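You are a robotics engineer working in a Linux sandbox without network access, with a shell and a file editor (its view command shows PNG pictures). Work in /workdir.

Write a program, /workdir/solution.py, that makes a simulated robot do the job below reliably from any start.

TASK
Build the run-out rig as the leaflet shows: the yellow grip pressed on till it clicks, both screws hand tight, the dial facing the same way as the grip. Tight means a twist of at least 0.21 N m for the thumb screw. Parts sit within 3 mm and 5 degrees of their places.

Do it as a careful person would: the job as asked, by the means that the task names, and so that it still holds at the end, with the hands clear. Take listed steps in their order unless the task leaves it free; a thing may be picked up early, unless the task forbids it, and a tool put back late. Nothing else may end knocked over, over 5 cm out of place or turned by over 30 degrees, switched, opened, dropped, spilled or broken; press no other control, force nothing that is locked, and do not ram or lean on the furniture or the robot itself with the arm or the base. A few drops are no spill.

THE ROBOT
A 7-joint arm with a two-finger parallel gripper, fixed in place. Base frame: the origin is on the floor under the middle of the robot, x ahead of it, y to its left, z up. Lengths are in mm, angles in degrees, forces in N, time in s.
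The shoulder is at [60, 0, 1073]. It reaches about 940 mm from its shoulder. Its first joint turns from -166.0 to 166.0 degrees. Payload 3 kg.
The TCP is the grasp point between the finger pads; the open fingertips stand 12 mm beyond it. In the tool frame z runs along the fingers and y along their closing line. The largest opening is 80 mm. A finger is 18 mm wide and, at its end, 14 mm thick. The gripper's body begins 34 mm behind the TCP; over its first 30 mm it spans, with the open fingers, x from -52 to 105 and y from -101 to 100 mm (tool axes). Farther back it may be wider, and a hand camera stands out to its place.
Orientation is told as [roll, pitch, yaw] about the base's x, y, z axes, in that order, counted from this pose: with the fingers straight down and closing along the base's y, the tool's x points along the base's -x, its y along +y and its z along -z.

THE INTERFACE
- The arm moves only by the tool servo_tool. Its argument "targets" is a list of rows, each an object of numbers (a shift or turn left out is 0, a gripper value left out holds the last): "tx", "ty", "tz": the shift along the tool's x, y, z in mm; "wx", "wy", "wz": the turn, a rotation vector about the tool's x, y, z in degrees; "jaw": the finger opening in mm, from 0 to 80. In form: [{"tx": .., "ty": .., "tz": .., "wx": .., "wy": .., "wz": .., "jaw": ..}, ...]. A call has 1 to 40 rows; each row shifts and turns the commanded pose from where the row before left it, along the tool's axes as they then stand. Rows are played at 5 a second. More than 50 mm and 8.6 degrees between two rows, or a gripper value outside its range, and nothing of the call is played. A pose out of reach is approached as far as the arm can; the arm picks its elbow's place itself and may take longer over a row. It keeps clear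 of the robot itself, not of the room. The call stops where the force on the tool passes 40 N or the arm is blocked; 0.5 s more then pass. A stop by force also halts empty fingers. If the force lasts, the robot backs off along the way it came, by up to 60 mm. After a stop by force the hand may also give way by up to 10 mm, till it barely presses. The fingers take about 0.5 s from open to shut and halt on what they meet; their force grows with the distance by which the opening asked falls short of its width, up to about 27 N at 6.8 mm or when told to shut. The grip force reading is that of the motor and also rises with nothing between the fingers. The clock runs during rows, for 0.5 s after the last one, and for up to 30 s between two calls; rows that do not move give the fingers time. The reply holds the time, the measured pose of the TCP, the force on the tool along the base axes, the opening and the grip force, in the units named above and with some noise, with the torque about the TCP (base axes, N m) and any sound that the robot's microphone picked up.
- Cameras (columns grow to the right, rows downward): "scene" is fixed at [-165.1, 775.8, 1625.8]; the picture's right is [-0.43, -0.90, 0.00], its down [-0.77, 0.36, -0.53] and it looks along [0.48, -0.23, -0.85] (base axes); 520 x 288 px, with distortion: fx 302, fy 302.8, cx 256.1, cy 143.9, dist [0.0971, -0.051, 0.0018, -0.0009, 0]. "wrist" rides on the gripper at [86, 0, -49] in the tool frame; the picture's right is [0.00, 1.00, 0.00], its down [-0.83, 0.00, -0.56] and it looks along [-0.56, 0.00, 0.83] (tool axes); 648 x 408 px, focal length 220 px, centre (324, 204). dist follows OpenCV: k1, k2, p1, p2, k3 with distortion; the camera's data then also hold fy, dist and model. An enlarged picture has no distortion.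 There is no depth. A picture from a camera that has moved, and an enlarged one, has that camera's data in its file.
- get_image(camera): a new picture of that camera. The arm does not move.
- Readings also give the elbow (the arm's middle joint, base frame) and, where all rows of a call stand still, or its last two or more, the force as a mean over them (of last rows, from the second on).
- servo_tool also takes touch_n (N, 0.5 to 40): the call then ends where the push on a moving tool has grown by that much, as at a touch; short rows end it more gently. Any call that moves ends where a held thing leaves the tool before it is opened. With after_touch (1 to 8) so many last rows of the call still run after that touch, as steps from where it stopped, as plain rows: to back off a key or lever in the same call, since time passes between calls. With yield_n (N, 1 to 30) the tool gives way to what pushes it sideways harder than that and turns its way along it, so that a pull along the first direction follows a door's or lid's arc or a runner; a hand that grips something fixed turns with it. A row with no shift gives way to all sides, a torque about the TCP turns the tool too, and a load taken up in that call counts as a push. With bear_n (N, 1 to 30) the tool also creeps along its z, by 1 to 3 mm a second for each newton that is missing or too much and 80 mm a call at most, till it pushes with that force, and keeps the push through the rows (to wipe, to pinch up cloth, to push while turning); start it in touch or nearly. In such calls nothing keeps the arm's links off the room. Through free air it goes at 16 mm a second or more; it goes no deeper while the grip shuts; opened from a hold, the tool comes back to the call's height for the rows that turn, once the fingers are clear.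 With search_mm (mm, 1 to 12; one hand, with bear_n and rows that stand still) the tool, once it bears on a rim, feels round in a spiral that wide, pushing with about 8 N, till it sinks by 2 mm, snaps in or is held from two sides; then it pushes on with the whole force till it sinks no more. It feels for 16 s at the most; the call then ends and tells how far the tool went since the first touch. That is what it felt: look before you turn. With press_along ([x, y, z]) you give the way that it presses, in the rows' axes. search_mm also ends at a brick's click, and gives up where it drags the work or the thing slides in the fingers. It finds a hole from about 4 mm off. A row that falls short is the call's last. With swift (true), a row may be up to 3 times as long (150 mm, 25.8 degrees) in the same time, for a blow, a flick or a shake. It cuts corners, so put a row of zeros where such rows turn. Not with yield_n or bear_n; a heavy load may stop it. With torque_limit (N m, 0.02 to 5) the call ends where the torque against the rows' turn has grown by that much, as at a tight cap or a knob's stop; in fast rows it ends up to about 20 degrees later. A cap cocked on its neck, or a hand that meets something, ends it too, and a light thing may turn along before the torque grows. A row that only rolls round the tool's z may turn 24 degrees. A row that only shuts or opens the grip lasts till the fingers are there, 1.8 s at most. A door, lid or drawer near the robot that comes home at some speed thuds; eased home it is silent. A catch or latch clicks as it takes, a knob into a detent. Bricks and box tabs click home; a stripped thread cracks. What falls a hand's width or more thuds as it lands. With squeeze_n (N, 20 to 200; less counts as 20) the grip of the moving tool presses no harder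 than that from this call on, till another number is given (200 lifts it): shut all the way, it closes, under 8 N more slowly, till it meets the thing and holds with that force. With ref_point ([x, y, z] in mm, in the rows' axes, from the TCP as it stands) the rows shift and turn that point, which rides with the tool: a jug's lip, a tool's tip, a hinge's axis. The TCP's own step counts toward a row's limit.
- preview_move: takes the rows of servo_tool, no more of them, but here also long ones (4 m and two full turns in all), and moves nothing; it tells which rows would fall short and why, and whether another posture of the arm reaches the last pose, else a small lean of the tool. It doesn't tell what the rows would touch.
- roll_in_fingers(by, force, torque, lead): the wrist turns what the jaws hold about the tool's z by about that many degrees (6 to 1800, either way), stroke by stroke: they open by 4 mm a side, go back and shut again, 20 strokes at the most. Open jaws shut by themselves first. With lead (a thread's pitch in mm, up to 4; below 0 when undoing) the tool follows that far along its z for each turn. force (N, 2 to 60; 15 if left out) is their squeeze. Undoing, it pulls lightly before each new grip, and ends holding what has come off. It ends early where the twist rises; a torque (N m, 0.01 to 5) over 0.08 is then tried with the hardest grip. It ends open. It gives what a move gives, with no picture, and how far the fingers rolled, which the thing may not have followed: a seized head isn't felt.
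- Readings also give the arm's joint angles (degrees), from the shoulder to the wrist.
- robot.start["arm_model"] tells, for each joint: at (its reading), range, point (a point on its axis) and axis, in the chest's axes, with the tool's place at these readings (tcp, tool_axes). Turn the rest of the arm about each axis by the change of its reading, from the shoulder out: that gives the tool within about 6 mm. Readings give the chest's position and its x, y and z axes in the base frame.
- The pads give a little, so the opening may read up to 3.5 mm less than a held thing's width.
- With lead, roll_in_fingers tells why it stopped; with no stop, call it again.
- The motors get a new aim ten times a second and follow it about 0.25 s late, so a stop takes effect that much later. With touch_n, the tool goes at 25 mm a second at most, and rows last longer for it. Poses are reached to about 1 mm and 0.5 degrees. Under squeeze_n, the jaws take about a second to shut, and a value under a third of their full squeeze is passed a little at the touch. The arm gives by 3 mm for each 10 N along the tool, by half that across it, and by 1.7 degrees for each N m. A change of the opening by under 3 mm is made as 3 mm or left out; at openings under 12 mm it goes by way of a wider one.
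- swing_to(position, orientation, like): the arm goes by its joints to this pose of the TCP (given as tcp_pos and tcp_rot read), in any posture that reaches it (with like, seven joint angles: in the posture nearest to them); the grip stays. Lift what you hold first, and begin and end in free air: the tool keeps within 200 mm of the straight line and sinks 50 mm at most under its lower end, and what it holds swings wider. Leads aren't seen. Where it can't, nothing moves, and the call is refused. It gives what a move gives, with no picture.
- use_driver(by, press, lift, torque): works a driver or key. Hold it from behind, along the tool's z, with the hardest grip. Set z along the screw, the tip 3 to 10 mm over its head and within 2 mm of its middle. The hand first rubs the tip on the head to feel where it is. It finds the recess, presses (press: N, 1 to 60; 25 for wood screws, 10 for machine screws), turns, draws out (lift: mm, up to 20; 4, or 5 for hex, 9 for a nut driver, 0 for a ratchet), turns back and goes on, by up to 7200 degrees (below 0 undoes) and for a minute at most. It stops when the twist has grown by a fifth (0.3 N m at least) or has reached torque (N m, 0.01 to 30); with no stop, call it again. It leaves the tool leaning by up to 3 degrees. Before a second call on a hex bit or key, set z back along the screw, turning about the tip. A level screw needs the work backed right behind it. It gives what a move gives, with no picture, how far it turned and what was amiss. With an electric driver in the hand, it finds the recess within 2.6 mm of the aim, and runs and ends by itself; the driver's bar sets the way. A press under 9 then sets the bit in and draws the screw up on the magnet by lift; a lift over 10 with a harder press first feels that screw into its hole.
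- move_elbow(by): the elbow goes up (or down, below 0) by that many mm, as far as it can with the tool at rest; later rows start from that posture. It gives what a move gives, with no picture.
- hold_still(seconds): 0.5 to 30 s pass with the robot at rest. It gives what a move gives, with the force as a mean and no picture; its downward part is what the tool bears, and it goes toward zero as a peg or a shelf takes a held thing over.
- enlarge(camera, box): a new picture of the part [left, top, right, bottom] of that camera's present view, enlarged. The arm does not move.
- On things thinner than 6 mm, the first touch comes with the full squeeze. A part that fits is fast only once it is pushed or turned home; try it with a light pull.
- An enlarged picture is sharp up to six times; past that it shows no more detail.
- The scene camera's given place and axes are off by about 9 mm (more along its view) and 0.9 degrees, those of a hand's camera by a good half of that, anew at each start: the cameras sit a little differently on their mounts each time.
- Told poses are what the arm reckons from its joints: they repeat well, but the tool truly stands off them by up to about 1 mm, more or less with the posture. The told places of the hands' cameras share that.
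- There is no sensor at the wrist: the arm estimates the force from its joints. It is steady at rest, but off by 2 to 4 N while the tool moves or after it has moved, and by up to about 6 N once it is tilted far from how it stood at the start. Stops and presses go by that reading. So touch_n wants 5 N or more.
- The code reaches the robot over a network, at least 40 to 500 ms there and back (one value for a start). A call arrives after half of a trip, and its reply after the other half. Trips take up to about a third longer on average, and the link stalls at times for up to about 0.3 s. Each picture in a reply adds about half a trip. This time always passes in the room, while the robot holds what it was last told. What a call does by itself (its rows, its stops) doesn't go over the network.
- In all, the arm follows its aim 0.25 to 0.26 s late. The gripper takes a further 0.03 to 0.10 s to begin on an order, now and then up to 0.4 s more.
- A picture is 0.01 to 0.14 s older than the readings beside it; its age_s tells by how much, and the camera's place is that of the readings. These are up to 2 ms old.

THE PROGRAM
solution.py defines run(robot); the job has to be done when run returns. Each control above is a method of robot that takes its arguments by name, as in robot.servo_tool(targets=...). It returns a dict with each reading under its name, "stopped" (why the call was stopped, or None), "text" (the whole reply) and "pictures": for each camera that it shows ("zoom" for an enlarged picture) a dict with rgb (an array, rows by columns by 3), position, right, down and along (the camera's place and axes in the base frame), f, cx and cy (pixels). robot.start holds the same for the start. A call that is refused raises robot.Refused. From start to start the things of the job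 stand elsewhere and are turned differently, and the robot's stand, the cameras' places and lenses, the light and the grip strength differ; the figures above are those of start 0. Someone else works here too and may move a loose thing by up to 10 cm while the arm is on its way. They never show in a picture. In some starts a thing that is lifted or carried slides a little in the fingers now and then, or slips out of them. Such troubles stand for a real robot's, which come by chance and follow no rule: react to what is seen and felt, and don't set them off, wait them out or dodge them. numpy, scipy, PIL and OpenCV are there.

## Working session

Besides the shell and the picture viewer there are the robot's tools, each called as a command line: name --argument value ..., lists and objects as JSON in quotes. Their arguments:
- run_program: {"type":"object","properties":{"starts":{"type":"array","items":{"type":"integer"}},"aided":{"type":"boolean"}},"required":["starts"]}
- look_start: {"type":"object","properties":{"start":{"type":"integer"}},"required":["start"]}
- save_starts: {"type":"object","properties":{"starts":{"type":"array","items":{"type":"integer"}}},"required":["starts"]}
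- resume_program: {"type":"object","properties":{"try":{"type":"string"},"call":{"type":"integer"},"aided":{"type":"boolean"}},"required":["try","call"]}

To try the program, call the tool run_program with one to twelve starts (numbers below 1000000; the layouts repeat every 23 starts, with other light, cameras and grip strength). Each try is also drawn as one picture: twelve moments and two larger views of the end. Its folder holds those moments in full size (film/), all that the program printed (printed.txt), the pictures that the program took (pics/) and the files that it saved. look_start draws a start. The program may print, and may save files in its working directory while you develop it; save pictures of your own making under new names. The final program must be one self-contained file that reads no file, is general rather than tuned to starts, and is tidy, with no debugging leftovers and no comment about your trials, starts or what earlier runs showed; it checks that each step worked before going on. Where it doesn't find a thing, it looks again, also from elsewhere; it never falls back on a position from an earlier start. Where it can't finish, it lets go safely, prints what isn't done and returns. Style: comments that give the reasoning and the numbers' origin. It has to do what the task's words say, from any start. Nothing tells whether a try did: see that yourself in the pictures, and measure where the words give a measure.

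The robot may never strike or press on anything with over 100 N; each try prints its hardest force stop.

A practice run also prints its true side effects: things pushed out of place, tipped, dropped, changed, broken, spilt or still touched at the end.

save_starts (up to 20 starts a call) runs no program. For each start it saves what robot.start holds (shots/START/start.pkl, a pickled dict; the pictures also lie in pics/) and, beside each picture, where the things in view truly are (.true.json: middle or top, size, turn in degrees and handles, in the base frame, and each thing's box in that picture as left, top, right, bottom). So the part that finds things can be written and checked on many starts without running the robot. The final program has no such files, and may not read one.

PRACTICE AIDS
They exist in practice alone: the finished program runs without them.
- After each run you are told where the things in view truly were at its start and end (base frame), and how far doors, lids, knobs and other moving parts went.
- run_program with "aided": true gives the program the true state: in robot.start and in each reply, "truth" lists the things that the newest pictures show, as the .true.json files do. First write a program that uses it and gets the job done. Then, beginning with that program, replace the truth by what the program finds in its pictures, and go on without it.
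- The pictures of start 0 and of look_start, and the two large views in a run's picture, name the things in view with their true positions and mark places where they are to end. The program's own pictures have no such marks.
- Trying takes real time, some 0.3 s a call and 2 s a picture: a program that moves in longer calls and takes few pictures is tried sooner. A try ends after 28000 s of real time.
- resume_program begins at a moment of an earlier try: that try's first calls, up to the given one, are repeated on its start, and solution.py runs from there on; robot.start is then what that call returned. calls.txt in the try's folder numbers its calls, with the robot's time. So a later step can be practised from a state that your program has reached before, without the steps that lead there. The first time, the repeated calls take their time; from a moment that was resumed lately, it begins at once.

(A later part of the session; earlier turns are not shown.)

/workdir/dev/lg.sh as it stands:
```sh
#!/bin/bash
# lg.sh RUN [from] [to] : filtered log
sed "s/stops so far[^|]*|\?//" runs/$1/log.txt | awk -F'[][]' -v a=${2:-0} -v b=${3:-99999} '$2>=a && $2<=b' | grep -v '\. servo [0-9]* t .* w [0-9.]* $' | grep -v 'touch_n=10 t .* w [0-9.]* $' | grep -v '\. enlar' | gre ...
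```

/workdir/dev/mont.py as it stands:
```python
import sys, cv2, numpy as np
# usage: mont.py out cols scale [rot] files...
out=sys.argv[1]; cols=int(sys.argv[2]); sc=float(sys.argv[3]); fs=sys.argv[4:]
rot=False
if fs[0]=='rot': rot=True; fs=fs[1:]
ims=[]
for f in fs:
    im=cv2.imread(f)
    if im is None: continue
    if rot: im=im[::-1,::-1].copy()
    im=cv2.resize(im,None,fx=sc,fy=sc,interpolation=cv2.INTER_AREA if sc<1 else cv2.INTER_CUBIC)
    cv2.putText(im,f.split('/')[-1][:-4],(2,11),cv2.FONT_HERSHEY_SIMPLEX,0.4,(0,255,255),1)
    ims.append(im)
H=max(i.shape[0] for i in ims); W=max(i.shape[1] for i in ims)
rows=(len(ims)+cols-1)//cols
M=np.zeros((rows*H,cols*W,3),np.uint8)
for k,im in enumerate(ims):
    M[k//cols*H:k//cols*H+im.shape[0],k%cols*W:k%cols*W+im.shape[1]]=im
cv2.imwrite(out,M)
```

```bash
cd /workdir; dev/lg.sh 029_start121 | awk '/===== fitting the test bar/{f=1} f' | grep -v swing | head -24; echo; dev/lg.sh 029_start125 | awk '/===== fitting the test bar/{f=1} f' | grep -v swing | head -50; echo; dev/lg.sh 029_start132 0 130 | grep -v swing | head -50
```

```text
[326] ===== fitting the test bar
[326] next_carry test bar test bar cost 4.3 final True w 12 rel 30.0 tilts 72 18 goal [431.6 424.5 786.5]
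[329] confirm test bar merit 1.06 pf 0.54 n 99 [-0.9 -0.1 0. ] [ 0. -0. 1.]
[333] home_in miss [ 0.2 -0.1 0.2] q [ 99. 58. -21. 83. -83. 49. -44.]
[334] . servo 5 touch_n=8 t 918.8 p [269.7, 740.6, 810.1] F [-0.6, 1.7, -1.6] w 30.2 
[335] grip w 11.1 of 12 gap 9.0 [-0.3 0.4 0.3 0.1 0.2 0. ]
[337] measure white block pf 0.78 n 291 col 0.79 [-1.5 -0.2 1. -0.1 -0.5 -0.3]
[338] FORCED DROP test bar 21 36 [355.5 581.4 855.5]
[341] SETBACK the test bar was dropped
[345] measure base pf 0.81 n 396 col 0.85 [ 1.3 0.2 0.3 -0. 0. 0. ]
[346] measure end stop pf 0.85 n 126 col 0.86 [-0. 0.2 -0. 0.9 0.1 -0.3]
[363] place bush ([158.0, 595.0, 751.0], [-0.0, -0.0, 1.0], '0.97 0.40')
[363] place pillar ([563.0, 477.0, 770.0], [-0.0, 0.0, 1.0], '0.29 0.37')
[363] place test bar ([395.0, 581.0, 745.0], [1.0, 0.3, 0.0], '1.10 0.49')
[363] place thumb screw NOT FOUND
[370] hunt test bar last [354.6 565.9 848.9] (array([391. , 577.8, 743.1]), array([-1. , -0.2, 0. ]), np.False_, '1.21 0.63') cpu 20 [([391.0, 576.0, 746.0], 90)]
[370] ===== fitting the test bar
[370] next_carry test bar NO PLAN
[372] confirm test bar merit 1.19 pf 0.67 n 238 [-2.3 -0.8 0.1] [-1. -0.3 0. ]
[372] next_carry test bar NO PLAN
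[372] SETBACK no grasp reaches the test bar
[375] measure base pf 0.67 n 397 col 0.82 [0.5 0.3 0.1 0.1 0.1 0.1]
[376] measure end stop pf 0.86 n 131 col 0.88 [ 0. 0.2 -0.2 -0.8 0.1 -0.3]
[416] place bush ([157.0, 594.0, 752.0], [0.0, -0.0, 1.0], '0.89 0.31')

[226] ===== fitting the test bar
[226] next_carry test bar test bar cost 4.8 final True w 12 rel 30.0 tilts 72 18 goal [557. 494.2 786.8]
[229] confirm test bar merit 1.05 pf 0.57 n 65 [ 0.6 0.4 -0. ] [-0. -0. 1.]
[233] home_in miss [-0.3 0.4 0.2] q [ 98. 55. -26. 89. -97. 38. -34.]
[234] . servo 5 touch_n=8 t 540.4 p [312.6, 720.1, 809.3] F [-0.4, 5.6, 2.1] w 30.1 
[235] grip w 11.2 of 12 gap 9.0 [ 0.4 0.1 -0.6 0.2 -0.1 -0.1]
[237] measure white block pf 0.79 n 301 col 0.79 [ 1. 0. -0.7 0.1 0.2 -0.1]
[238] FORCED DROP test bar 2 38 [321.9 714. 873.6]
[241] SETBACK the test bar was dropped
[260] place test bar NOT FOUND
[267] hunt test bar last [333.2 710. 880.5] (array([ 69.4, 560.5, 746. ]), array([-1., -0., 0.]), np.False_, '1.05 0.51') cpu 18 [([325.0, 714.0, 818.0], 0)]
[267] ===== fitting the test bar
[267] next_carry test bar test bar cost 0.5 final True w 12 rel 30.0 tilts 0 0 goal [557. 494.2 786.8]
[270] confirm test bar merit 0.81 pf 0.38 n 229 [ 12. -19.4 -0. ] [ 0.7 -0.7 0. ]
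[272] confirm test bar merit 0.66 pf 0.37 n 248 [ 18.6 -26.3 7.6] [ 0.7 -0.7 0. ]
[274] confirm test bar merit 0.76 pf 0.34 n 249 [ 19. -26.2 7.3] [ 0.7 -0.7 0. ]
[279] home_in miss [ 0.6 0.7 -0.3] q [ 48. 37. 36. 125. -43. 31. -18.]
[280] . servo 5 touch_n=8 t 656.6 p [81.3, 541.4, 759.3] F [0.4, 1.9, -1.4] w 30.1 
[282] SETBACK the test bar is not between the fingers
[325] place test bar NOT FOUND
[332] hunt test bar last [333.2 710. 880.5] (array([177.6, 450. , 744.9]), array([-1., -0., 0.]), np.False_, '1.10 0.55') cpu 27 [([325.0, 714.0, 818.0], 0)]
[332] ===== fitting the test bar
[332] next_carry test bar test bar cost 6.2 final False w 12 rel 30.0 tilts 9 9 goal [199.6 692.5 751. ]
[335] confirm test bar merit 0.84 pf 0.42 n 174 [ 41.6 -46.8 1.2] [ 0.7 -0.7 -0. ]
[337] SETBACK the test bar is no longer where it was
[378] place test bar ([700.0, 292.0, 787.0], [-0.7, 0.7, 0.0], '1.06 0.51')
[385] hunt test bar last [333.2 710. 880.5] (array([177.2, 450.3, 744.5]), array([-1., -0., 0.]), np.False_, '1.04 0.54') cpu 29 [([325.0, 714.0, 818.0], 0)]
[385] ===== fitting the test bar
[385] next_carry test bar test bar cost 6.3 final False w 12 rel 30.0 tilts 0 0 goal [112.5 634.6 751. ]
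[388] confirm test bar merit 0.83 pf 0.42 n 160 [ 34. -39.6 1.5] [ 0.7 -0.7 -0. ]
[390] confirm test bar merit 0.51 pf 0.07 n 247 [ 11.7 -17.3 1.5] [ 0.7 -0.7 -0. ]
[392] confirm test bar merit 0.82 pf 0.34 n 249 [-28.7 32.2 1.3] [ 0.7 -0.7 -0. ]
[394] SETBACK the test bar is no longer where it was
[436] place test bar ([968.0, 657.0, 746.0], [-0.7, 0.7, -0.0], '1.08 0.53')
[443] hunt test bar last [333.2 710. 880.5] (array([174.4, 453. , 744.9]), array([-1., 0., 0.]), np.False_, '1.09 0.54') cpu 30 [([325.0, 714.0, 818.0], 0)]
[443] ===== fitting the test bar
[443] next_carry test bar test bar cost 6.2 final False w 12 rel 30.0 tilts 9 9 goal [199.6 692.5 751. ]
[446] confirm test bar merit 0.79 pf 0.37 n 249 [-25.5 20.3 1.1] [-0.7 0.7 -0. ]
[448] confirm test bar merit 0.62 pf 0.34 n 243 [-19.1 13.5 9.3] [-0.7 0.7 -0. ]
[450] SETBACK the test bar is no longer where it was
[492] place test bar ([701.0, 291.0, 787.0], [-0.7, 0.7, 0.0], '0.98 0.43')
[499] hunt test bar last [333.2 710. 880.5] (array([177.4, 449.5, 744.5]), array([-1., -0., 0.]), np.False_, '1.06 0.56') cpu 30 [([325.0, 714.0, 818.0], 0)]
[499] ===== fitting the test bar
[499] next_carry test bar test bar cost 6.3 final False w 12 rel 30.0 tilts 0 0 goal [112.5 634.6 751. ]
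[502] confirm test bar merit 0.83 pf 0.41 n 200 [ 16.5 -21.6 0. ] [ 0.7 -0.7 0. ]
[504] confirm test bar merit 0.48 pf 0.04 n 244 [-20.8 15.7 1.6] [-0.7 0.7 0. ]
[506] confirm test bar merit 0.79 pf 0.34 n 254 [-18.8 19. -1.2] [ 0.7 -0.7 0. ]
[508] SETBACK the test bar is no longer where it was
[550] place test bar ([700.0, 292.0, 788.0], [-0.7, 0.7, 0.0], '1.00 0.45')
[557] hunt test bar last [333.2 710. 880.5] (array([177.5, 449.7, 744.6]), array([-1., -0., 0.]), np.False_, '1.03 0.53') cpu 28 [([325.0, 714.0, 818.0], 0)]

[0] ===== finding the parts
[18] place leaflet ([956.0, 80.0, 870.0], [-0.0, -0.0, 1.0], '1.30 0.79')
[18] place base NOT FOUND
[18] place white block ([708.0, 339.0, 745.0], [-0.0, -0.0, 1.0], '1.19 0.71')
[18] place black block ([694.0, -217.0, 752.0], [-0.0, 0.0, 1.0], '1.28 0.71')
[42] place leaflet ([956.0, 80.0, 869.0], [-0.0, -0.0, 1.0], '1.30 0.79')
[42] place base NOT FOUND
[42] place white block ([708.0, 339.0, 746.0], [-0.0, 0.0, 1.0], '1.26 0.73')
[42] place black block ([695.0, -217.0, 752.0], [0.0, 0.0, 1.0], '1.25 0.68')
[42] SETBACK the base plate is not found
[42] ===== finding the parts
[59] place leaflet ([955.0, 79.0, 871.0], [0.0, -0.0, 1.0], '1.27 0.75')
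[59] place base NOT FOUND
[59] place white block ([708.0, 339.0, 745.0], [-0.0, -0.0, 1.0], '1.16 0.67')
[59] place black block ([694.0, -217.0, 753.0], [-0.0, 0.0, 1.0], '1.29 0.71')
[83] place leaflet ([956.0, 80.0, 870.0], [-0.0, -0.0, 1.0], '1.25 0.74')
[83] place base NOT FOUND
[83] place white block ([707.0, 340.0, 747.0], [-0.0, 0.0, 1.0], '1.23 0.71')
[83] place black block ([694.0, -217.0, 753.0], [0.0, 0.0, 1.0], '1.27 0.68')
[83] SETBACK the base plate is not found
[83] ===== finding the parts
[100] place leaflet ([953.0, 76.0, 876.0], [-0.0, 0.0, 1.0], '1.21 0.69')
[100] place base NOT FOUND
[100] place white block ([708.0, 340.0, 745.0], [-0.0, -0.0, 1.0], '1.17 0.70')
[100] place black block ([693.0, -215.0, 755.0], [-0.0, -0.0, 1.0], '1.15 0.58')
[124] place leaflet ([959.0, 77.0, 863.0], [0.0, 0.0, 1.0], '1.38 0.89')
[124] place base NOT FOUND
[124] place white block ([707.0, 340.0, 747.0], [-0.0, 0.0, 1.0], '1.21 0.70')
[124] place black block NOT FOUND
[124] SETBACK the base plate is not found
[124] ===== finding the parts
```

```bash
cd /workdir; ls runs/029_start132/pics | head -8; ls runs/029_start132/pics | wc -l; R=runs/029_start125; ls $R/o26*.jpg $R/o33*.jpg $R/o38*.jpg; python3 dev/mont.py /tmp/m.png 3 0.75 $R/o237.jpg $(ls $R/o26*.jpg) $R/o270.jpg $R/o335.jpg $(ls runs/029_start132/pics/*zoom*.png | sed -n '2p;5p;6p')
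```

```text
000_scene.json
000_scene.png
000_wrist.json
000_wrist.png
004_zoom.json
004_zoom.png
006_zoom.json
006_zoom.png
588
runs/029_start125/o262.jpg
runs/029_start125/o264.jpg
runs/029_start125/o266.jpg
runs/029_start125/o331.jpg
runs/029_start125/o335.jpg
runs/029_start125/o337.jpg
runs/029_start125/o380.jpg
runs/029_start125/o382.jpg
runs/029_start125/o384.jpg
runs/029_start125/o388.jpg
```

View /tmp/m.png

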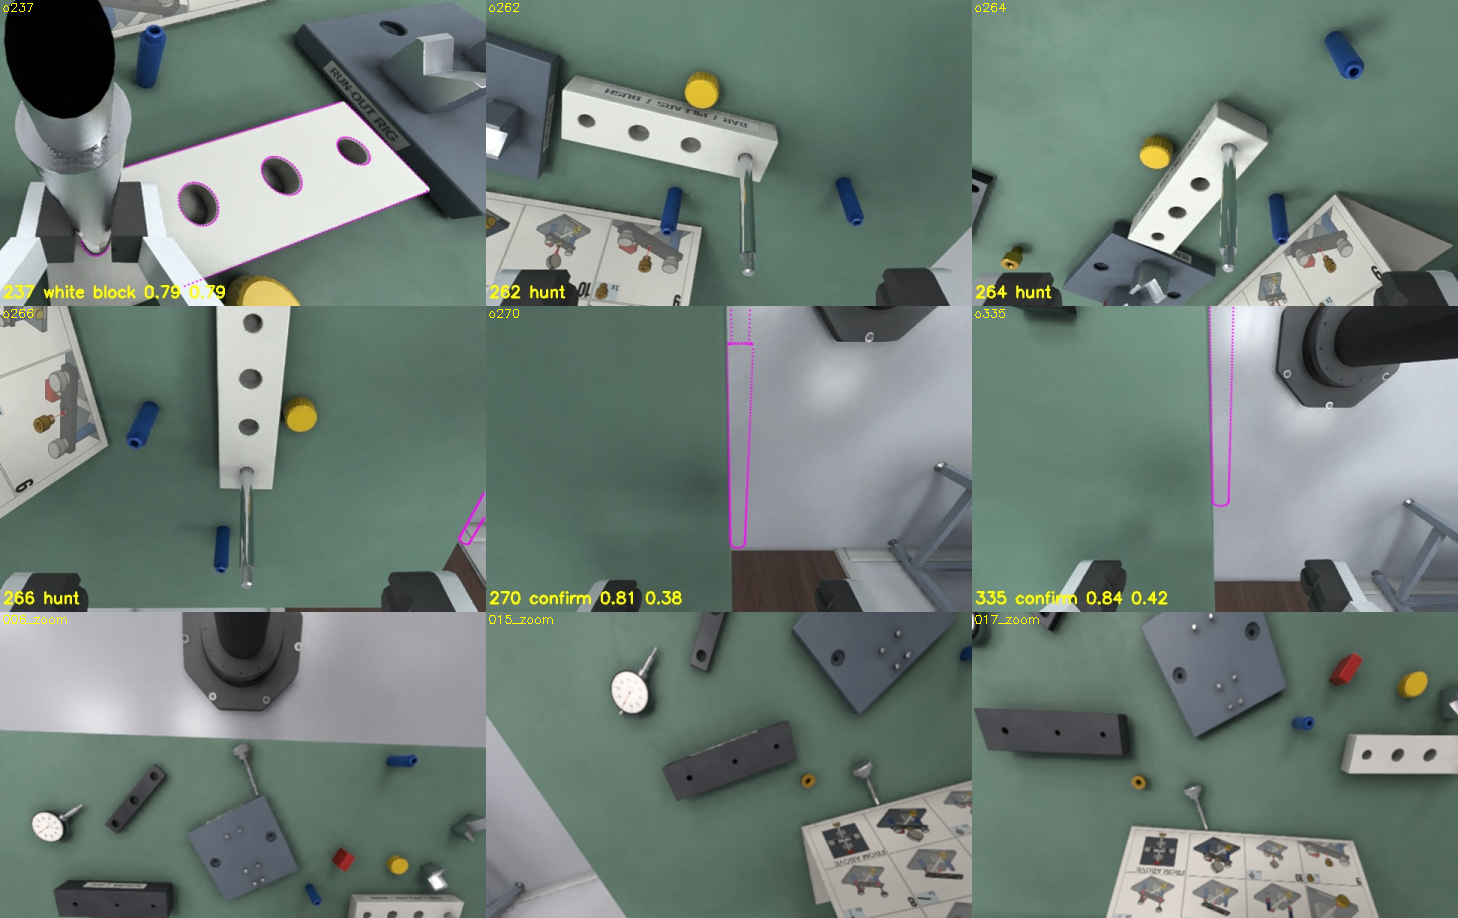

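```bash
cd /workdir; wc -l src/*.py; ls dev; ls runs | tail -20
```

```text
   105 src/a_geom.py
   157 src/b_shape.py
   176 src/c_parts.py
   197 src/d_view.py
   276 src/e_scene.py
   131 src/f_reach.py
   242 src/g_plan.py
   166 src/h_arm.py
   197 src/i_find.py
   531 src/j_job.py
  2178 total
build.py
det.py
drops.py
fits.py
h0.py
h1.py
h2.py
h3.py
h4.py
h5.py
h6.py
h7.py
h8.py
land.py
landpic.py
landwhy.py
lg.sh
lib0.py
log.py
mont.py
plan.py
scenes
sub.py
tools.py
024_start35
024_start46
025_start33
025_start37
025_start38
025_start39
026_start12
026_start14
026_start15
026_start16
027_start18
027_start19
027_start20
027_start21
028_start5
028_start9
029_start117
029_start121
029_start125
029_start132
```

```bash
cd /workdir; cat src/d_view.py src/e_scene.py
```

```text
# ---------------------------------------------------------------- pictures and model fitting

# Ranges of the three tones (brightness, green, red against blue), counted from the table's.
COLOURS = {"table": ((-0.9, 0.5), (-0.07, 0.07), (-0.07, 0.07)),
           "slate": ((-0.8, 0.5), (-0.32, -0.14), (-0.2, -0.025)),
           "black": ((-2.0, -0.05), (-0.32, -0.14), (-0.025, 0.1)),
           "white": ((0.25, 2.0), (-0.32, -0.12), (0.03, 0.22)),
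           "steel": ((-1.0, 2.0), (-0.32, -0.07), (-0.03, 0.14)),
           "red": ((-2.0, 1.0), (-1.5, -0.5), (0.5, 2.0)),
           "blue": ((-2.0, 1.0), (-0.6, 0.1), (-2.0, -0.35)),
           "yellow": ((-0.5, 1.0), (0.28, 1.0), (0.8, 2.2)),
           "brass": ((-1.6, 0.4), (-0.1, 0.36), (0.35, 1.35))}


class View:
    """One picture with its camera; blockers are (shape, pose) pairs that may hide things in it."""

    def __init__(self, picture, mount_fix=np.eye(4), blockers=()):
        self.rgb = np.asarray(picture["rgb"], np.uint8)
        axes = np.stack([picture["right"], picture["down"], picture["along"]], 1)
        self.told = frame(*Rotation.from_matrix(axes).as_matrix().T, picture["position"])
        self.pose = self.told @ mount_fix
        self.f = float(picture["f"])
        self.centre = np.array([picture["cx"], picture["cy"]], float) - 0.5
        self.size = np.array(self.rgb.shape[1::-1])
        self.blockers = list(blockers)
        # Logarithms make contrast independent of the light; the two colour channels keep the
        # edges of steel that mirrors the table's brightness.
        r, g, b = cv2.split(np.log(cv2.GaussianBlur(self.rgb.astype(np.float32), (0, 0), 0.9) + 16))
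        self.tones = cv2.merge([(r + g + b) / 3, 1.5 * (g - (r + b) / 2), r - b])
        self.maps = {}

    @property
    def eye(self):
        return self.pose[:3, 3]

    def project(self, points):
        p = carry(inv(self.pose), points)
        return self.centre + self.f * p[..., :2] / np.maximum(p[..., 2:], 1.0)

    def on_level(self, pixels, z):
        """Where the rays through these pixels meet the level plane at height z."""
        p = (np.asarray(pixels, float) - self.centre) / self.f
        ray = np.concatenate([p, np.ones_like(p[..., :1])], -1) @ self.pose[:3, :3].T
        return self.eye + ray * (z - self.eye[2]) / np.minimum(ray[..., 2:], -1e-3)

    def inside(self, pixels, margin=2):
        return ((pixels >= margin) & (pixels < self.size - 1 - margin)).all(-1)

    def unhidden(self, points, blockers=()):
        seen = self.inside(self.project(points))
        for shape, T in [*self.blockers, *blockers]:
            back = inv(T)
            seen &= ~shape.hides(carry(back, points), carry(back, self.eye), 0.8)
        return seen

    def edges(self, shape, T, blockers=()):
        """The shape's visible edge points at pose T, their pixels and their normals in the picture."""
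        points, tangents = shape.edges_from(carry(inv(T), self.eye))
        points, tangents = carry(T, points), tangents @ T[:3, :3].T
        pixels = self.project(points)
        along = self.project(points + 0.1 * tangents) - pixels
        scale = self.f / np.linalg.norm(points - self.eye, axis=1)
        keep = self.unhidden(points, blockers) & (np.linalg.norm(along, axis=1) > 0.025 * scale)
        return points[keep], pixels[keep], unit(along[keep]) @ [[0, 1], [-1, 0]]

    def sample(self, image, pixels, *layer):
        u, v = np.moveaxis(np.clip(pixels + 0.5, 0, self.size - 1).astype(int), -1, 0)
        return image[(*layer, v, u)]

    def coloured(self, colour, table, blur=1):
        """The share of pixels round each one that have a colour, judged against the table's tones."""
        if (colour, blur) not in self.maps:
            low, high = np.transpose(COLOURS[colour]) + table
            self.maps[colour, blur] = cv2.blur(cv2.inRange(self.tones, low, high), (blur, blur))
        return self.maps[colour, blur]

    def directed(self, spread):
        """For eight directions, how clearly an edge of that normal passes within spread pixels."""
        if spread not in self.maps:
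            du, dv = (cv2.Sobel(self.tones, cv2.CV_32F, i, 1 - i, scale=1 / 8) for i in (1, 0))
            uu, uv, vv = (cv2.transform(a, np.ones((1, 3))) for a in (du * du, du * dv, dv * dv))
            slope = np.sqrt(uu + vv) + 1e-6
            clear = np.clip((slope - 0.01) / 0.03, 0, 1)
            disc = cv2.getStructuringElement(cv2.MORPH_ELLIPSE, (2 * spread + 1,) * 2)
            layers = [((uu - vv) * np.cos(a) + 2 * uv * np.sin(a)) / slope ** 2 for a in np.arange(8) * np.pi / 4]
            self.maps[spread] = np.stack([cv2.dilate((255 * clear * np.clip(a, 0, 1) ** 2).astype(np.uint8), disc)
                                          for a in layers])
        return self.maps[spread]

    def steps(self, pixels, normals, reach):
        """Offset along each normal of the likeliest edge within reach pixels, and the contrast across and along it."""
        k = np.arange(-int(reach) - 3, int(reach) + 4)
        lines = [(pixels + side * normals @ [[0, 1], [-1, 0]])[:, None] + k[:, None] * normals[:, None]
                 for side in (-1.5, 0, 1.5)]
        lines = [cv2.remap(self.tones, at.astype(np.float32), None, cv2.INTER_LINEAR, borderMode=cv2.BORDER_REPLICATE)
                 for at in lines]
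        profile, drift = sum(lines) / 3, (lines[2] - lines[0]) / 3
        drift = np.linalg.norm(drift[:, 1:-3] + drift[:, 2:-2] + drift[:, 3:-1], axis=2) / 3
        slope = np.linalg.norm(profile[:, 2:] - profile[:, :-2], axis=2) / 2
        left, here, right, k = slope[:, :-2], slope[:, 1:-1], slope[:, 2:], k[2:-2]
        merit = np.where((here >= left) & (here > right), here / (here + 0.03), 0)
        best = (merit * np.exp(-(k / reach) ** 2)).argmax(1)
        i = np.arange(len(best)), best
        bend = np.minimum(left[i] - 2 * here[i] + right[i], -1e-6)
        return k[best] + np.clip((left[i] - right[i]) / (2 * bend), -1, 1), here[i] * (merit[i] > 0), drift[i]


# Right fits have a proof of 0.45 (bare steel) to 0.85, wrong ones seldom more than 0.35.
SURE, FAIR = 0.47, 0.36


class Fit:
    """A fitted pose. Of the model's visible edges, support is the share that lies on some edge in
    the pictures, and proof the share that lies on one which also runs the same way."""

    def __init__(self, pose, hits, count, information):
        self.pose, self.count, self.information = pose, count, information
        self.support, self.proof = hits / (count + 20)
        self.evidence = hits[1] - 0.4 * count       # grows with each edge that shows, falls with each that doesn't


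def fit(shape, T, views, doubt, reach=3.0, blockers=(), axes=np.eye(4), pivot=None, start=None):
    """Fits the shape's edges to the views, from up to reach mm off.

    doubt holds the standard deviations of T: three shifts along and three turns about the
    given axes, at the pivot (the shape's middle if none is given).
    """
    pivot = carry(T, shape.middle) if pivot is None else pivot
    local = frame(*axes[:3, :3].T, pivot)
    d = np.zeros(6) if start is None else to_six(inv(local) @ start @ inv(T) @ local)
    prior = np.diag(1 / np.square(np.asarray(doubt, float)))
    now, information, hits, count = T, prior, np.zeros(2), 0
    for span in np.geomspace(reach, min(reach, 0.4), 8):
        moved = local @ from_six(d)
        now = moved @ inv(local) @ T
        rows, gaps, weights, widths, hits, count = [], [], [], [], np.zeros(2), 0
        for view in views:
            points, pixels, normals = view.edges(shape, now, blockers)
            if len(points) < 6:
                continue
            p = carry(inv(view.pose), points)
            scale = view.f / p[:, 2]                        # pixels per mm
            window = max(2.5, span * np.median(scale))
            offset, contrast, drift = view.steps(pixels, normals, window)
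            push = np.c_[normals, -(normals * p[:, :2]).sum(1) / p[:, 2]]
            push = push @ view.pose[:3, :3].T @ local[:3, :3]
            lever = (points - moved[:3, 3]) @ local[:3, :3]
            rows.append(np.c_[push, np.radians(np.cross(lever, push))])
            gaps.append(offset / scale)
            # Neighbouring samples share their errors (bevels, highlights), so each one counts
            # as good to only 0.6 mm and a pixel.
            clear = np.clip((contrast - 0.006) / 0.012, 0, 1)
            weights.append(clear / (0.36 + 1 / scale ** 2))
            widths.append(window / scale)
            aligned = np.clip((contrast - 2 * drift - 0.004) / 0.01, 0, 1)
            hits += np.array([clear, aligned]) @ (np.abs(offset) < np.maximum(1.5, 0.5 * scale))
            count += len(points)
        if not rows:
            break
        J, gap, weight, width = (np.concatenate(a) for a in (rows, gaps, weights, widths))
        step = np.zeros(6)
        for _ in range(4):
            w = weight / (1 + ((gap - J @ step) / (0.4 * width)) ** 2) ** 2
            information = J.T @ (J * w[:, None]) + prior
            step = np.linalg.solve(information, J.T @ (w * gap) - prior @ d)
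        d = d + step
        now = local @ from_six(d) @ inv(local) @ T
    return Fit(now, hits, count, information)


def solve_mount(views, fits, shape):
    """The wrist camera's mounting error and the shape's pose, from its fits in single views.

    The thing stands flat on the table, and the mount is off by about 5 mm and 0.5 degrees.
    """
    slack = np.diag(np.square([0.25] * 3 + [0.03] * 3))     # what the arm's own reckoning adds
    roots = [np.linalg.cholesky(np.linalg.inv(np.linalg.inv(f.information) + slack)).T for f in fits]
    first = fits[0].pose

    def unpack(x):
        at = first[:3, 3] + [x[6], x[7], 0]
        return from_six(x[:6]), shift(at[0], at[1], TABLE + x[8]) @ turn(Z, heading(first[:3, 0]) + x[9])

    def misfit(x):
        fix, T = unpack(x)
        out = [x[:3] / 5.0, x[3:6] / 0.6, [x[8] / 0.7]]
        for view, found, root in zip(views, fits, roots):
            seen = view.pose @ inv(view.told @ fix) @ T
            local = shift(*carry(found.pose, shape.middle))
            out.append(root @ to_six(inv(local) @ seen @ inv(found.pose) @ local))
        return np.concatenate(out)

    best = least_squares(misfit, np.zeros(10), loss="soft_l1", f_scale=2.0, diff_step=None)
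    return (*unpack(best.x), np.abs(best.fun[7:]).reshape(-1, 6).max(1))


# ---------------------------------------------------------------- the things on the table

def nearest_views(views, point):
    """The three views that have a point nearest to their middle."""
    return sorted(views, key=lambda v: np.abs((v.project(point) - v.centre) / v.size).max())[:3]


def ranked(found):
    return sorted(found, key=lambda pair: -pair[0])


class Thing:
    """One part or fixture. pose is None while its place is unknown; seat is its pose on the base
    once it is fitted, home where it stood before a nudge, and last where it was last held."""

    def __init__(self, kind, pose=None):
        self.kind, self.pose, self.seat, self.home, self.last = kind, pose, None, None, None

    @property
    def middle(self):
        return carry(self.pose, self.kind.middle)

    @property
    def askew(self):
        """Whether it leans on something, instead of standing upright or lying in one of its own ways."""
        ups = self.kind.twins(self.pose, 4)[:, 2, :3]
        return max((ups @ rest[2, :3]).max() for rest in [UP, *self.kind.rests]) < np.cos(np.radians(6))

    def distance(self, point):
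        return np.linalg.norm(carry(self.pose, self.kind.bulk) - point, axis=1).min()


class Relief:
    """The height of the tallest thing over each square millimetre of the table."""

    LOW, SIZE = (-500, -700), (2000, 1800)

    def __init__(self, things):
        self.height = np.full(self.SIZE, TABLE, np.float32)
        self.grown = {0: self.height}
        for thing in things:
            for normals, offsets, corners in thing.kind.solids:
                normals = normals @ thing.pose[:3, :3].T
                offsets = offsets + normals @ thing.pose[:3, 3] + 0.3     # half a cell, so that no rim is missed
                cells = self.cells(carry(thing.pose, corners))
                (i0, j0), (i1, j1) = np.min(cells, 1), np.max(cells, 1) + 1
                i, j = np.mgrid[i0:i1, j0:j1]
                rise = np.where(np.abs(normals[:, 2]) < 1e-6, 1e-6, normals[:, 2])
                z = (offsets - (np.dstack([j, i]) + self.LOW) @ normals[:, :2].T) / rise
                top, bottom = z[..., rise > 0].min(-1), z[..., rise < 0].max(-1)
                patch = self.height[i0:i1, j0:j1]
                patch[:] = np.maximum(patch, np.where(top > bottom, top - 0.3, TABLE))

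    def cells(self, points):
        j, i = ((points[..., k] + (0.5 - self.LOW[k])).astype(np.int32) for k in (0, 1))
        return np.clip(i, 0, self.SIZE[0] - 1), np.clip(j, 0, self.SIZE[1] - 1)

    def under(self, points, within=0):
        """The greatest height within so many mm sideways of each point."""
        if within not in self.grown:
            form = cv2.MORPH_ELLIPSE if within < 10 else cv2.MORPH_RECT
            self.grown[within] = cv2.dilate(self.height, cv2.getStructuringElement(form, (2 * within + 1,) * 2))
        return self.grown[within][self.cells(points)]

    def room(self, poses, skin, within):
        """For each pose, how high a body stays over all that is within so many mm of it sideways."""
        rooms = [np.zeros(0)]
        for k in range(0, len(poses), 200):
            points = carry_all(poses[k:k + 200], skin)
            rooms.append((points[..., 2] - self.under(points, within)).min(1))
        return np.concatenate(rooms)


class Scene:
    """What is known of the table and the things on it."""

    def __init__(self):
        # Large things come first: they hide and carry the small ones.
        self.things = [Thing(kind) for kind in (*FIXTURES, BRIDGE, DIAL, STOP, GRIP, BUSH, PILLAR, PILLAR,
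                                                BAR, VEE, VEE, SCREW, SCREW)]
        self.base, self.tones, self.outline = self.all(BASE)[0], None, None
        self.height_doubt = 6.0     # of things on the table, till the camera is calibrated

    def all(self, kind):
        return [t for t in self.things if t.kind is kind]

    def known(self, *left_out):
        return [t for t in self.things if t.pose is not None and t not in left_out]

    def blockers(self, *left_out):
        return [(t.kind, t.pose) for t in self.known(*left_out)]

    def loose(self, *left_out):
        """The known things that can be gripped and aren't yet part of the rig."""
        return [t for t in self.known(*left_out) if t.seat is None and t.kind.holds]

    def riders(self, thing):
        """The loose things that stand on or in this one."""
        relief = Relief([thing])
        return [t for t in self.loose(thing) if relief.under(t.middle, 3) > TABLE + 1 and t.middle[2] > thing.middle[2] + 8]

    @contextmanager
    def supposing(self, poses):
        """Lets things stand at other poses for a while, or (with None) be gone."""
        real = {thing: thing.pose for thing in poses}
        try:
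            for thing in poses:
                thing.pose = poses[thing]
            yield
        finally:
            for thing in poses:
                thing.pose = real[thing]

    def learn_table(self, views):
        """The table's tones, which follow the light and the camera's cast, and its outline."""
        tones = np.vstack([view.tones[::4, ::4].reshape(-1, 3) for view in views])
        self.tones = np.median(tones[np.abs(tones[:, 1] - np.percentile(tones[:, 1], 85)) < 0.06], 0)
        cells = np.dstack([*np.mgrid[-500:1300:5, -700:1300:5], np.full((360, 400), TABLE)])
        green = seen = 0
        for view in views:
            pixels = view.project(cells)
            inside = view.inside(pixels)
            green, seen = green + inside * view.sample(view.coloured("table", self.tones), pixels) / 255, seen + inside
        solid = cv2.morphologyEx((green > 0.7 * seen).astype(np.uint8), cv2.MORPH_OPEN, np.ones((5, 5)))
        self.outline = cv2.convexHull(cells[solid > 0, :2].astype(np.float32))[:, 0]

    def inset(self, points):
        """How far points lie inside the table's outline."""
        inward = unit((np.roll(self.outline, -1, 0) - self.outline) @ [[0, 1], [-1, 0]])
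        return (points[..., :2] @ inward.T - (self.outline * inward).sum(1)).min(-1)

    def guesses(self, thing, views, rest, relief, on_top):
        """Rough poses in one way of lying, with scores: a search over places and headings."""
        kind, blockers = thing.kind, self.blockers(thing)
        core = carry(rest, kind.core)
        rest = shift(-core[0], -core[1]) @ rest
        step = np.clip(kind.radius / 14, 3, 15)
        low, high = self.outline.min(0), self.outline.max(0)
        cells = np.mgrid[low[0]:high[0]:step, low[1]:high[1]:step].reshape(2, -1).T
        cells = np.c_[cells, relief.under(cells)]
        cells = cells[((cells[:, 2] > TABLE + 1) == on_top) & (cells[:, 2] < TABLE + 45)]
        spots = cells + core[2] * Z
        share = np.array([view.sample(view.coloured(kind.colour, self.tones, 11), view.project(spots))
                          * view.inside(view.project(spots), 8) for view in views]) / 255
        keep = np.flatnonzero(share.max(0) > 0.4)
        # The floor beyond the table's edge has the colours of the large things, which stand well inside it.
        keep = keep[self.inset(cells[keep]) > (60 if kind in FIXTURES else 12 - kind.radius / 3)]
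        seen = np.array([view.unhidden(spots[keep], blockers) for view in views]).reshape(len(views), -1)
        cells = cells[keep[(share[:, keep] * seen).sum(0) > 0.3 * np.maximum(seen.sum(0), 1)]]

        upright = abs(rest[2, 2]) > 0.99
        headings = [0] if upright and not kind.period else np.arange(0, kind.period if upright else 360, 12)
        tiles = np.unique(np.floor(cells[:, :2] / (30 * step)), axis=0, return_inverse=True)[1].ravel()
        out = []
        for tile in np.unique(tiles):
            places = cells[tiles == tile]
            middle = places.mean(0)
            near = nearest_views(views, middle)
            scores = np.array([[1, 0.5, 0.6] @ self.scores(kind, shift(*middle) @ turn(Z, yaw) @ rest,
                                                           places - middle, near[:2], step) for yaw in headings])
            for _ in range(2):
                k, i = np.unravel_index(scores.argmax(), scores.shape)
                out.append((scores[k, i], shift(*places[i]) @ turn(Z, headings[k]) @ rest, step))
                scores[:, np.linalg.norm(places - places[i], axis=1) < 6 * step] = 0
        return [g for g in out if g[0] > 0]

    def narrow(self, kind, T, views, step):
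        """A rough pose, improved on ever finer grids."""
        swing = 6.0
        while step > 2:
            step = min(step / 2, 6)
            offsets = step * np.mgrid[-8:9, -8:9, 0:1].reshape(3, -1).T
            poses = [about(carry(T, kind.middle), turn(Z, k * swing)) @ T for k in (0, -0.5, 0.5, -1, 1)]
            scores = np.array([[1, 0.1, 0.3] @ self.scores(kind, P, offsets, views, step) for P in poses])
            k, i = np.unravel_index((scores - 1e-3 * np.linalg.norm(offsets, axis=1)).argmax(), scores.shape)
            T, swing = shift(*offsets[i]) @ poses[k], swing / 2
        return T

    def scores(self, kind, T, offsets, views, step, blockers=()):
        """For the part at T, moved by each offset: the shares of its edges that show within
        about step mm, of its bulk that has its colour, and of its surroundings that are table."""
        corners = carry(T, kind.corners)
        ways = np.linspace(0, 2 * np.pi, 12, endpoint=False)
        ways = (3 + 1.5 * step) * np.c_[np.cos(ways), np.sin(ways)]
        rim = cv2.convexHull((corners[:, None, :2] + ways).reshape(-1, 2).astype(np.float32))[:, 0]
        rim = np.vstack([rim, rim[:1]])
        run = np.r_[0, np.cumsum(np.linalg.norm(np.diff(rim, axis=0), axis=1))]
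        marks = np.linspace(0, run[-1], 40, endpoint=False)
        halo = np.c_[np.interp(marks, run, rim[:, 0]), np.interp(marks, run, rim[:, 1]), np.full(40, TABLE)]
        bulk = carry(T, kind.bulk)
        sums, counts = np.outer([0, 0, 3.0], np.ones(len(offsets))), np.full((3, len(offsets)), 5.0)
        for view in views:
            scale = view.f / np.linalg.norm(T[:3, 3] - view.eye)
            points, _, normals = (a[::1 + len(a) // 80] for a in view.edges(kind, T, blockers))
            layer = np.round(np.arctan2(normals[:, 1], normals[:, 0]) * 8 / np.pi).astype(int) % 8
            tests = ((points, view.directed(int(np.ceil(0.6 * step * scale))), layer),
                     (bulk[view.unhidden(bulk, blockers)], view.coloured(kind.colour, self.tones)),
                     (halo[view.unhidden(halo, [(kind, T), *blockers])], view.coloured("table", self.tones)))
            for k, (cloud, image, *index) in enumerate(tests):
                pixels = view.project(cloud + offsets[:, None])
                inside = view.inside(pixels)
                sums[k] += (view.sample(image, pixels, *index) * inside).sum(1) / 255
                counts[k] += inside.sum(1)
        return sums / counts

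    def clashes(self, thing, T):
        """Whether the thing at T would stand inside another one."""
        points = carry(T, thing.kind.bulk)
        return any(kind.contains(carry(inv(pose), points), -1).mean() > 0.25 for kind, pose in self.blockers(thing))

    def search(self, thing, views, thorough=False):
        """Poses that the thing may have, as (merit, fit), the likeliest first.

        A thorough search also tries its unusual ways of lying and the tops of flat things.
        """
        kind, blockers = thing.kind, self.blockers(thing)
        relief = Relief(t for t in self.known(thing) if t.kind in (*FIXTURES, BRIDGE))
        cases = itertools.product(kind.rests, (False, True)) if thorough else [(kind.rests[0], False)]
        guesses = [g for rest, on_top in cases for g in self.guesses(thing, views, rest, relief, on_top)]
        guesses = [g for g in sorted(guesses, key=lambda g: -g[0]) if not self.clashes(thing, g[1])][:5]
        if kind in (BASE, *HOLDERS):    # only pins and holes tell their sides apart
            guesses = [(score, T @ turn(Z, a), step) for score, T, step in guesses[:2]
                       for a in range(0, 360, 90 if kind is BASE else 180)]
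        return self.rate(thing, [self.narrow(kind, T, nearest_views(views, T[:3, 3]), step)
                                 for _, T, step in guesses], views)

    def lowered(self, kind, T, views, relief, reach, step):
        """The part in the attitude of T, let down onto the likeliest place within reach mm; as (score, pose)."""
        grid = np.mgrid[-reach:reach + 1:step, -reach:reach + 1:step, 0:1].reshape(3, -1).T
        points = carry(T, kind.hull)
        grid[:, 2] = (relief.under(points + grid[:, None]) - points[:, 2]).max(1)
        level = np.median(grid[:, 2]) * Z
        scores = [1, 0.3, 0] @ self.scores(kind, shift(*level) @ T, grid - level, views, step)
        return scores.max(), shift(*grid[scores.argmax()]) @ T

    def lean(self, thing, poses, views):
        """Like rate, for a part that may lean on others and be tilted from these poses by 20 degrees."""
        kind, relief, dice = thing.kind, Relief(self.known(thing)), np.random.default_rng(0)
        for spread, step, keep in ((8, 4, 10), (5, 2.5, 8), (2.5, 1.5, 6)):
            tries = [[about(carry(T, kind.middle), turn(wobble, spread)) @ T
                      for wobble in [0 * Z, *dice.normal(size=(20 + 60 // len(poses), 3))]] for T in poses]
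            found = [ranked(self.lowered(kind, T, views, relief, 3 * step, step) for T in family)[0] for family in tries]
            poses = [T for _, T in ranked(found)[:keep]]
        return self.rate(thing, poses, views, free=True)

    def tumbled(self, thing, views, spot, reach):
        """Like search, for a part that may lean in any attitude on what is within reach mm of a spot."""
        kind, relief, dice = thing.kind, Relief(self.known(thing)), np.random.default_rng(0)
        # Half of the trial attitudes are quite random, half are near the part's own ways of lying.
        turns = [frame(*R.T, (0, 0, 0)) for R in Rotation.from_quat(dice.normal(size=(700, 4))).as_matrix()]
        turns += [turn(Z, dice.uniform(0, 360)) @ turn(dice.normal(size=3), 14) @ rest
                  for rest in itertools.islice(itertools.cycle(kind.rests), 700)]
        poses = [shift(*spot - carry(T, kind.middle)) @ T for T in turns[::1 if kind.period else 2]
                 if kind is not BRIDGE or T[2, 2] > 0]     # the bridge is the same either way up
        found = ranked(self.lowered(kind, T, views, relief, reach, np.clip(kind.radius / 7, 4.5, 8)) for T in poses)
        return self.lean(thing, [T for _, T in found[:16]], views)

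    def rate(self, thing, poses, views, free=False):
        """Fits the thing from each pose; gives (merit, fit) pairs, the best first.

        Unless it is free or askew, it keeps the height and the tilt at which it rests.
        """
        kind, blockers, found = thing.kind, self.blockers(thing), []
        for T in poses:
            bulk = carry(T, kind.bulk)
            framed = {view: view.inside(view.project(bulk)) for view in views}
            near = [view for view in views if framed[view].mean() > 0.1]
            doubt = [3, 5, 5] if free or Thing(kind, T).askew else [self.height_doubt, 0.05, 0.05]
            result = fit(kind, T, near, [5, 5, *doubt, 5], 3.5 if free else 2.5, blockers)
            _, colour, clear = self.scores(kind, result.pose, np.zeros((1, 3)), near, 2.5, blockers)[:, 0]
            # A pose that is mostly hidden is borne out by a few chance edges.
            bare = max([view.unhidden(bulk[framed[view]], blockers).mean() for view in near], default=0)
            found.append((((result.support + result.proof) / 2 + 0.3 * colour + 0.3 * clear) * min(1, bare / 0.4), result))
        return ranked(found)
```

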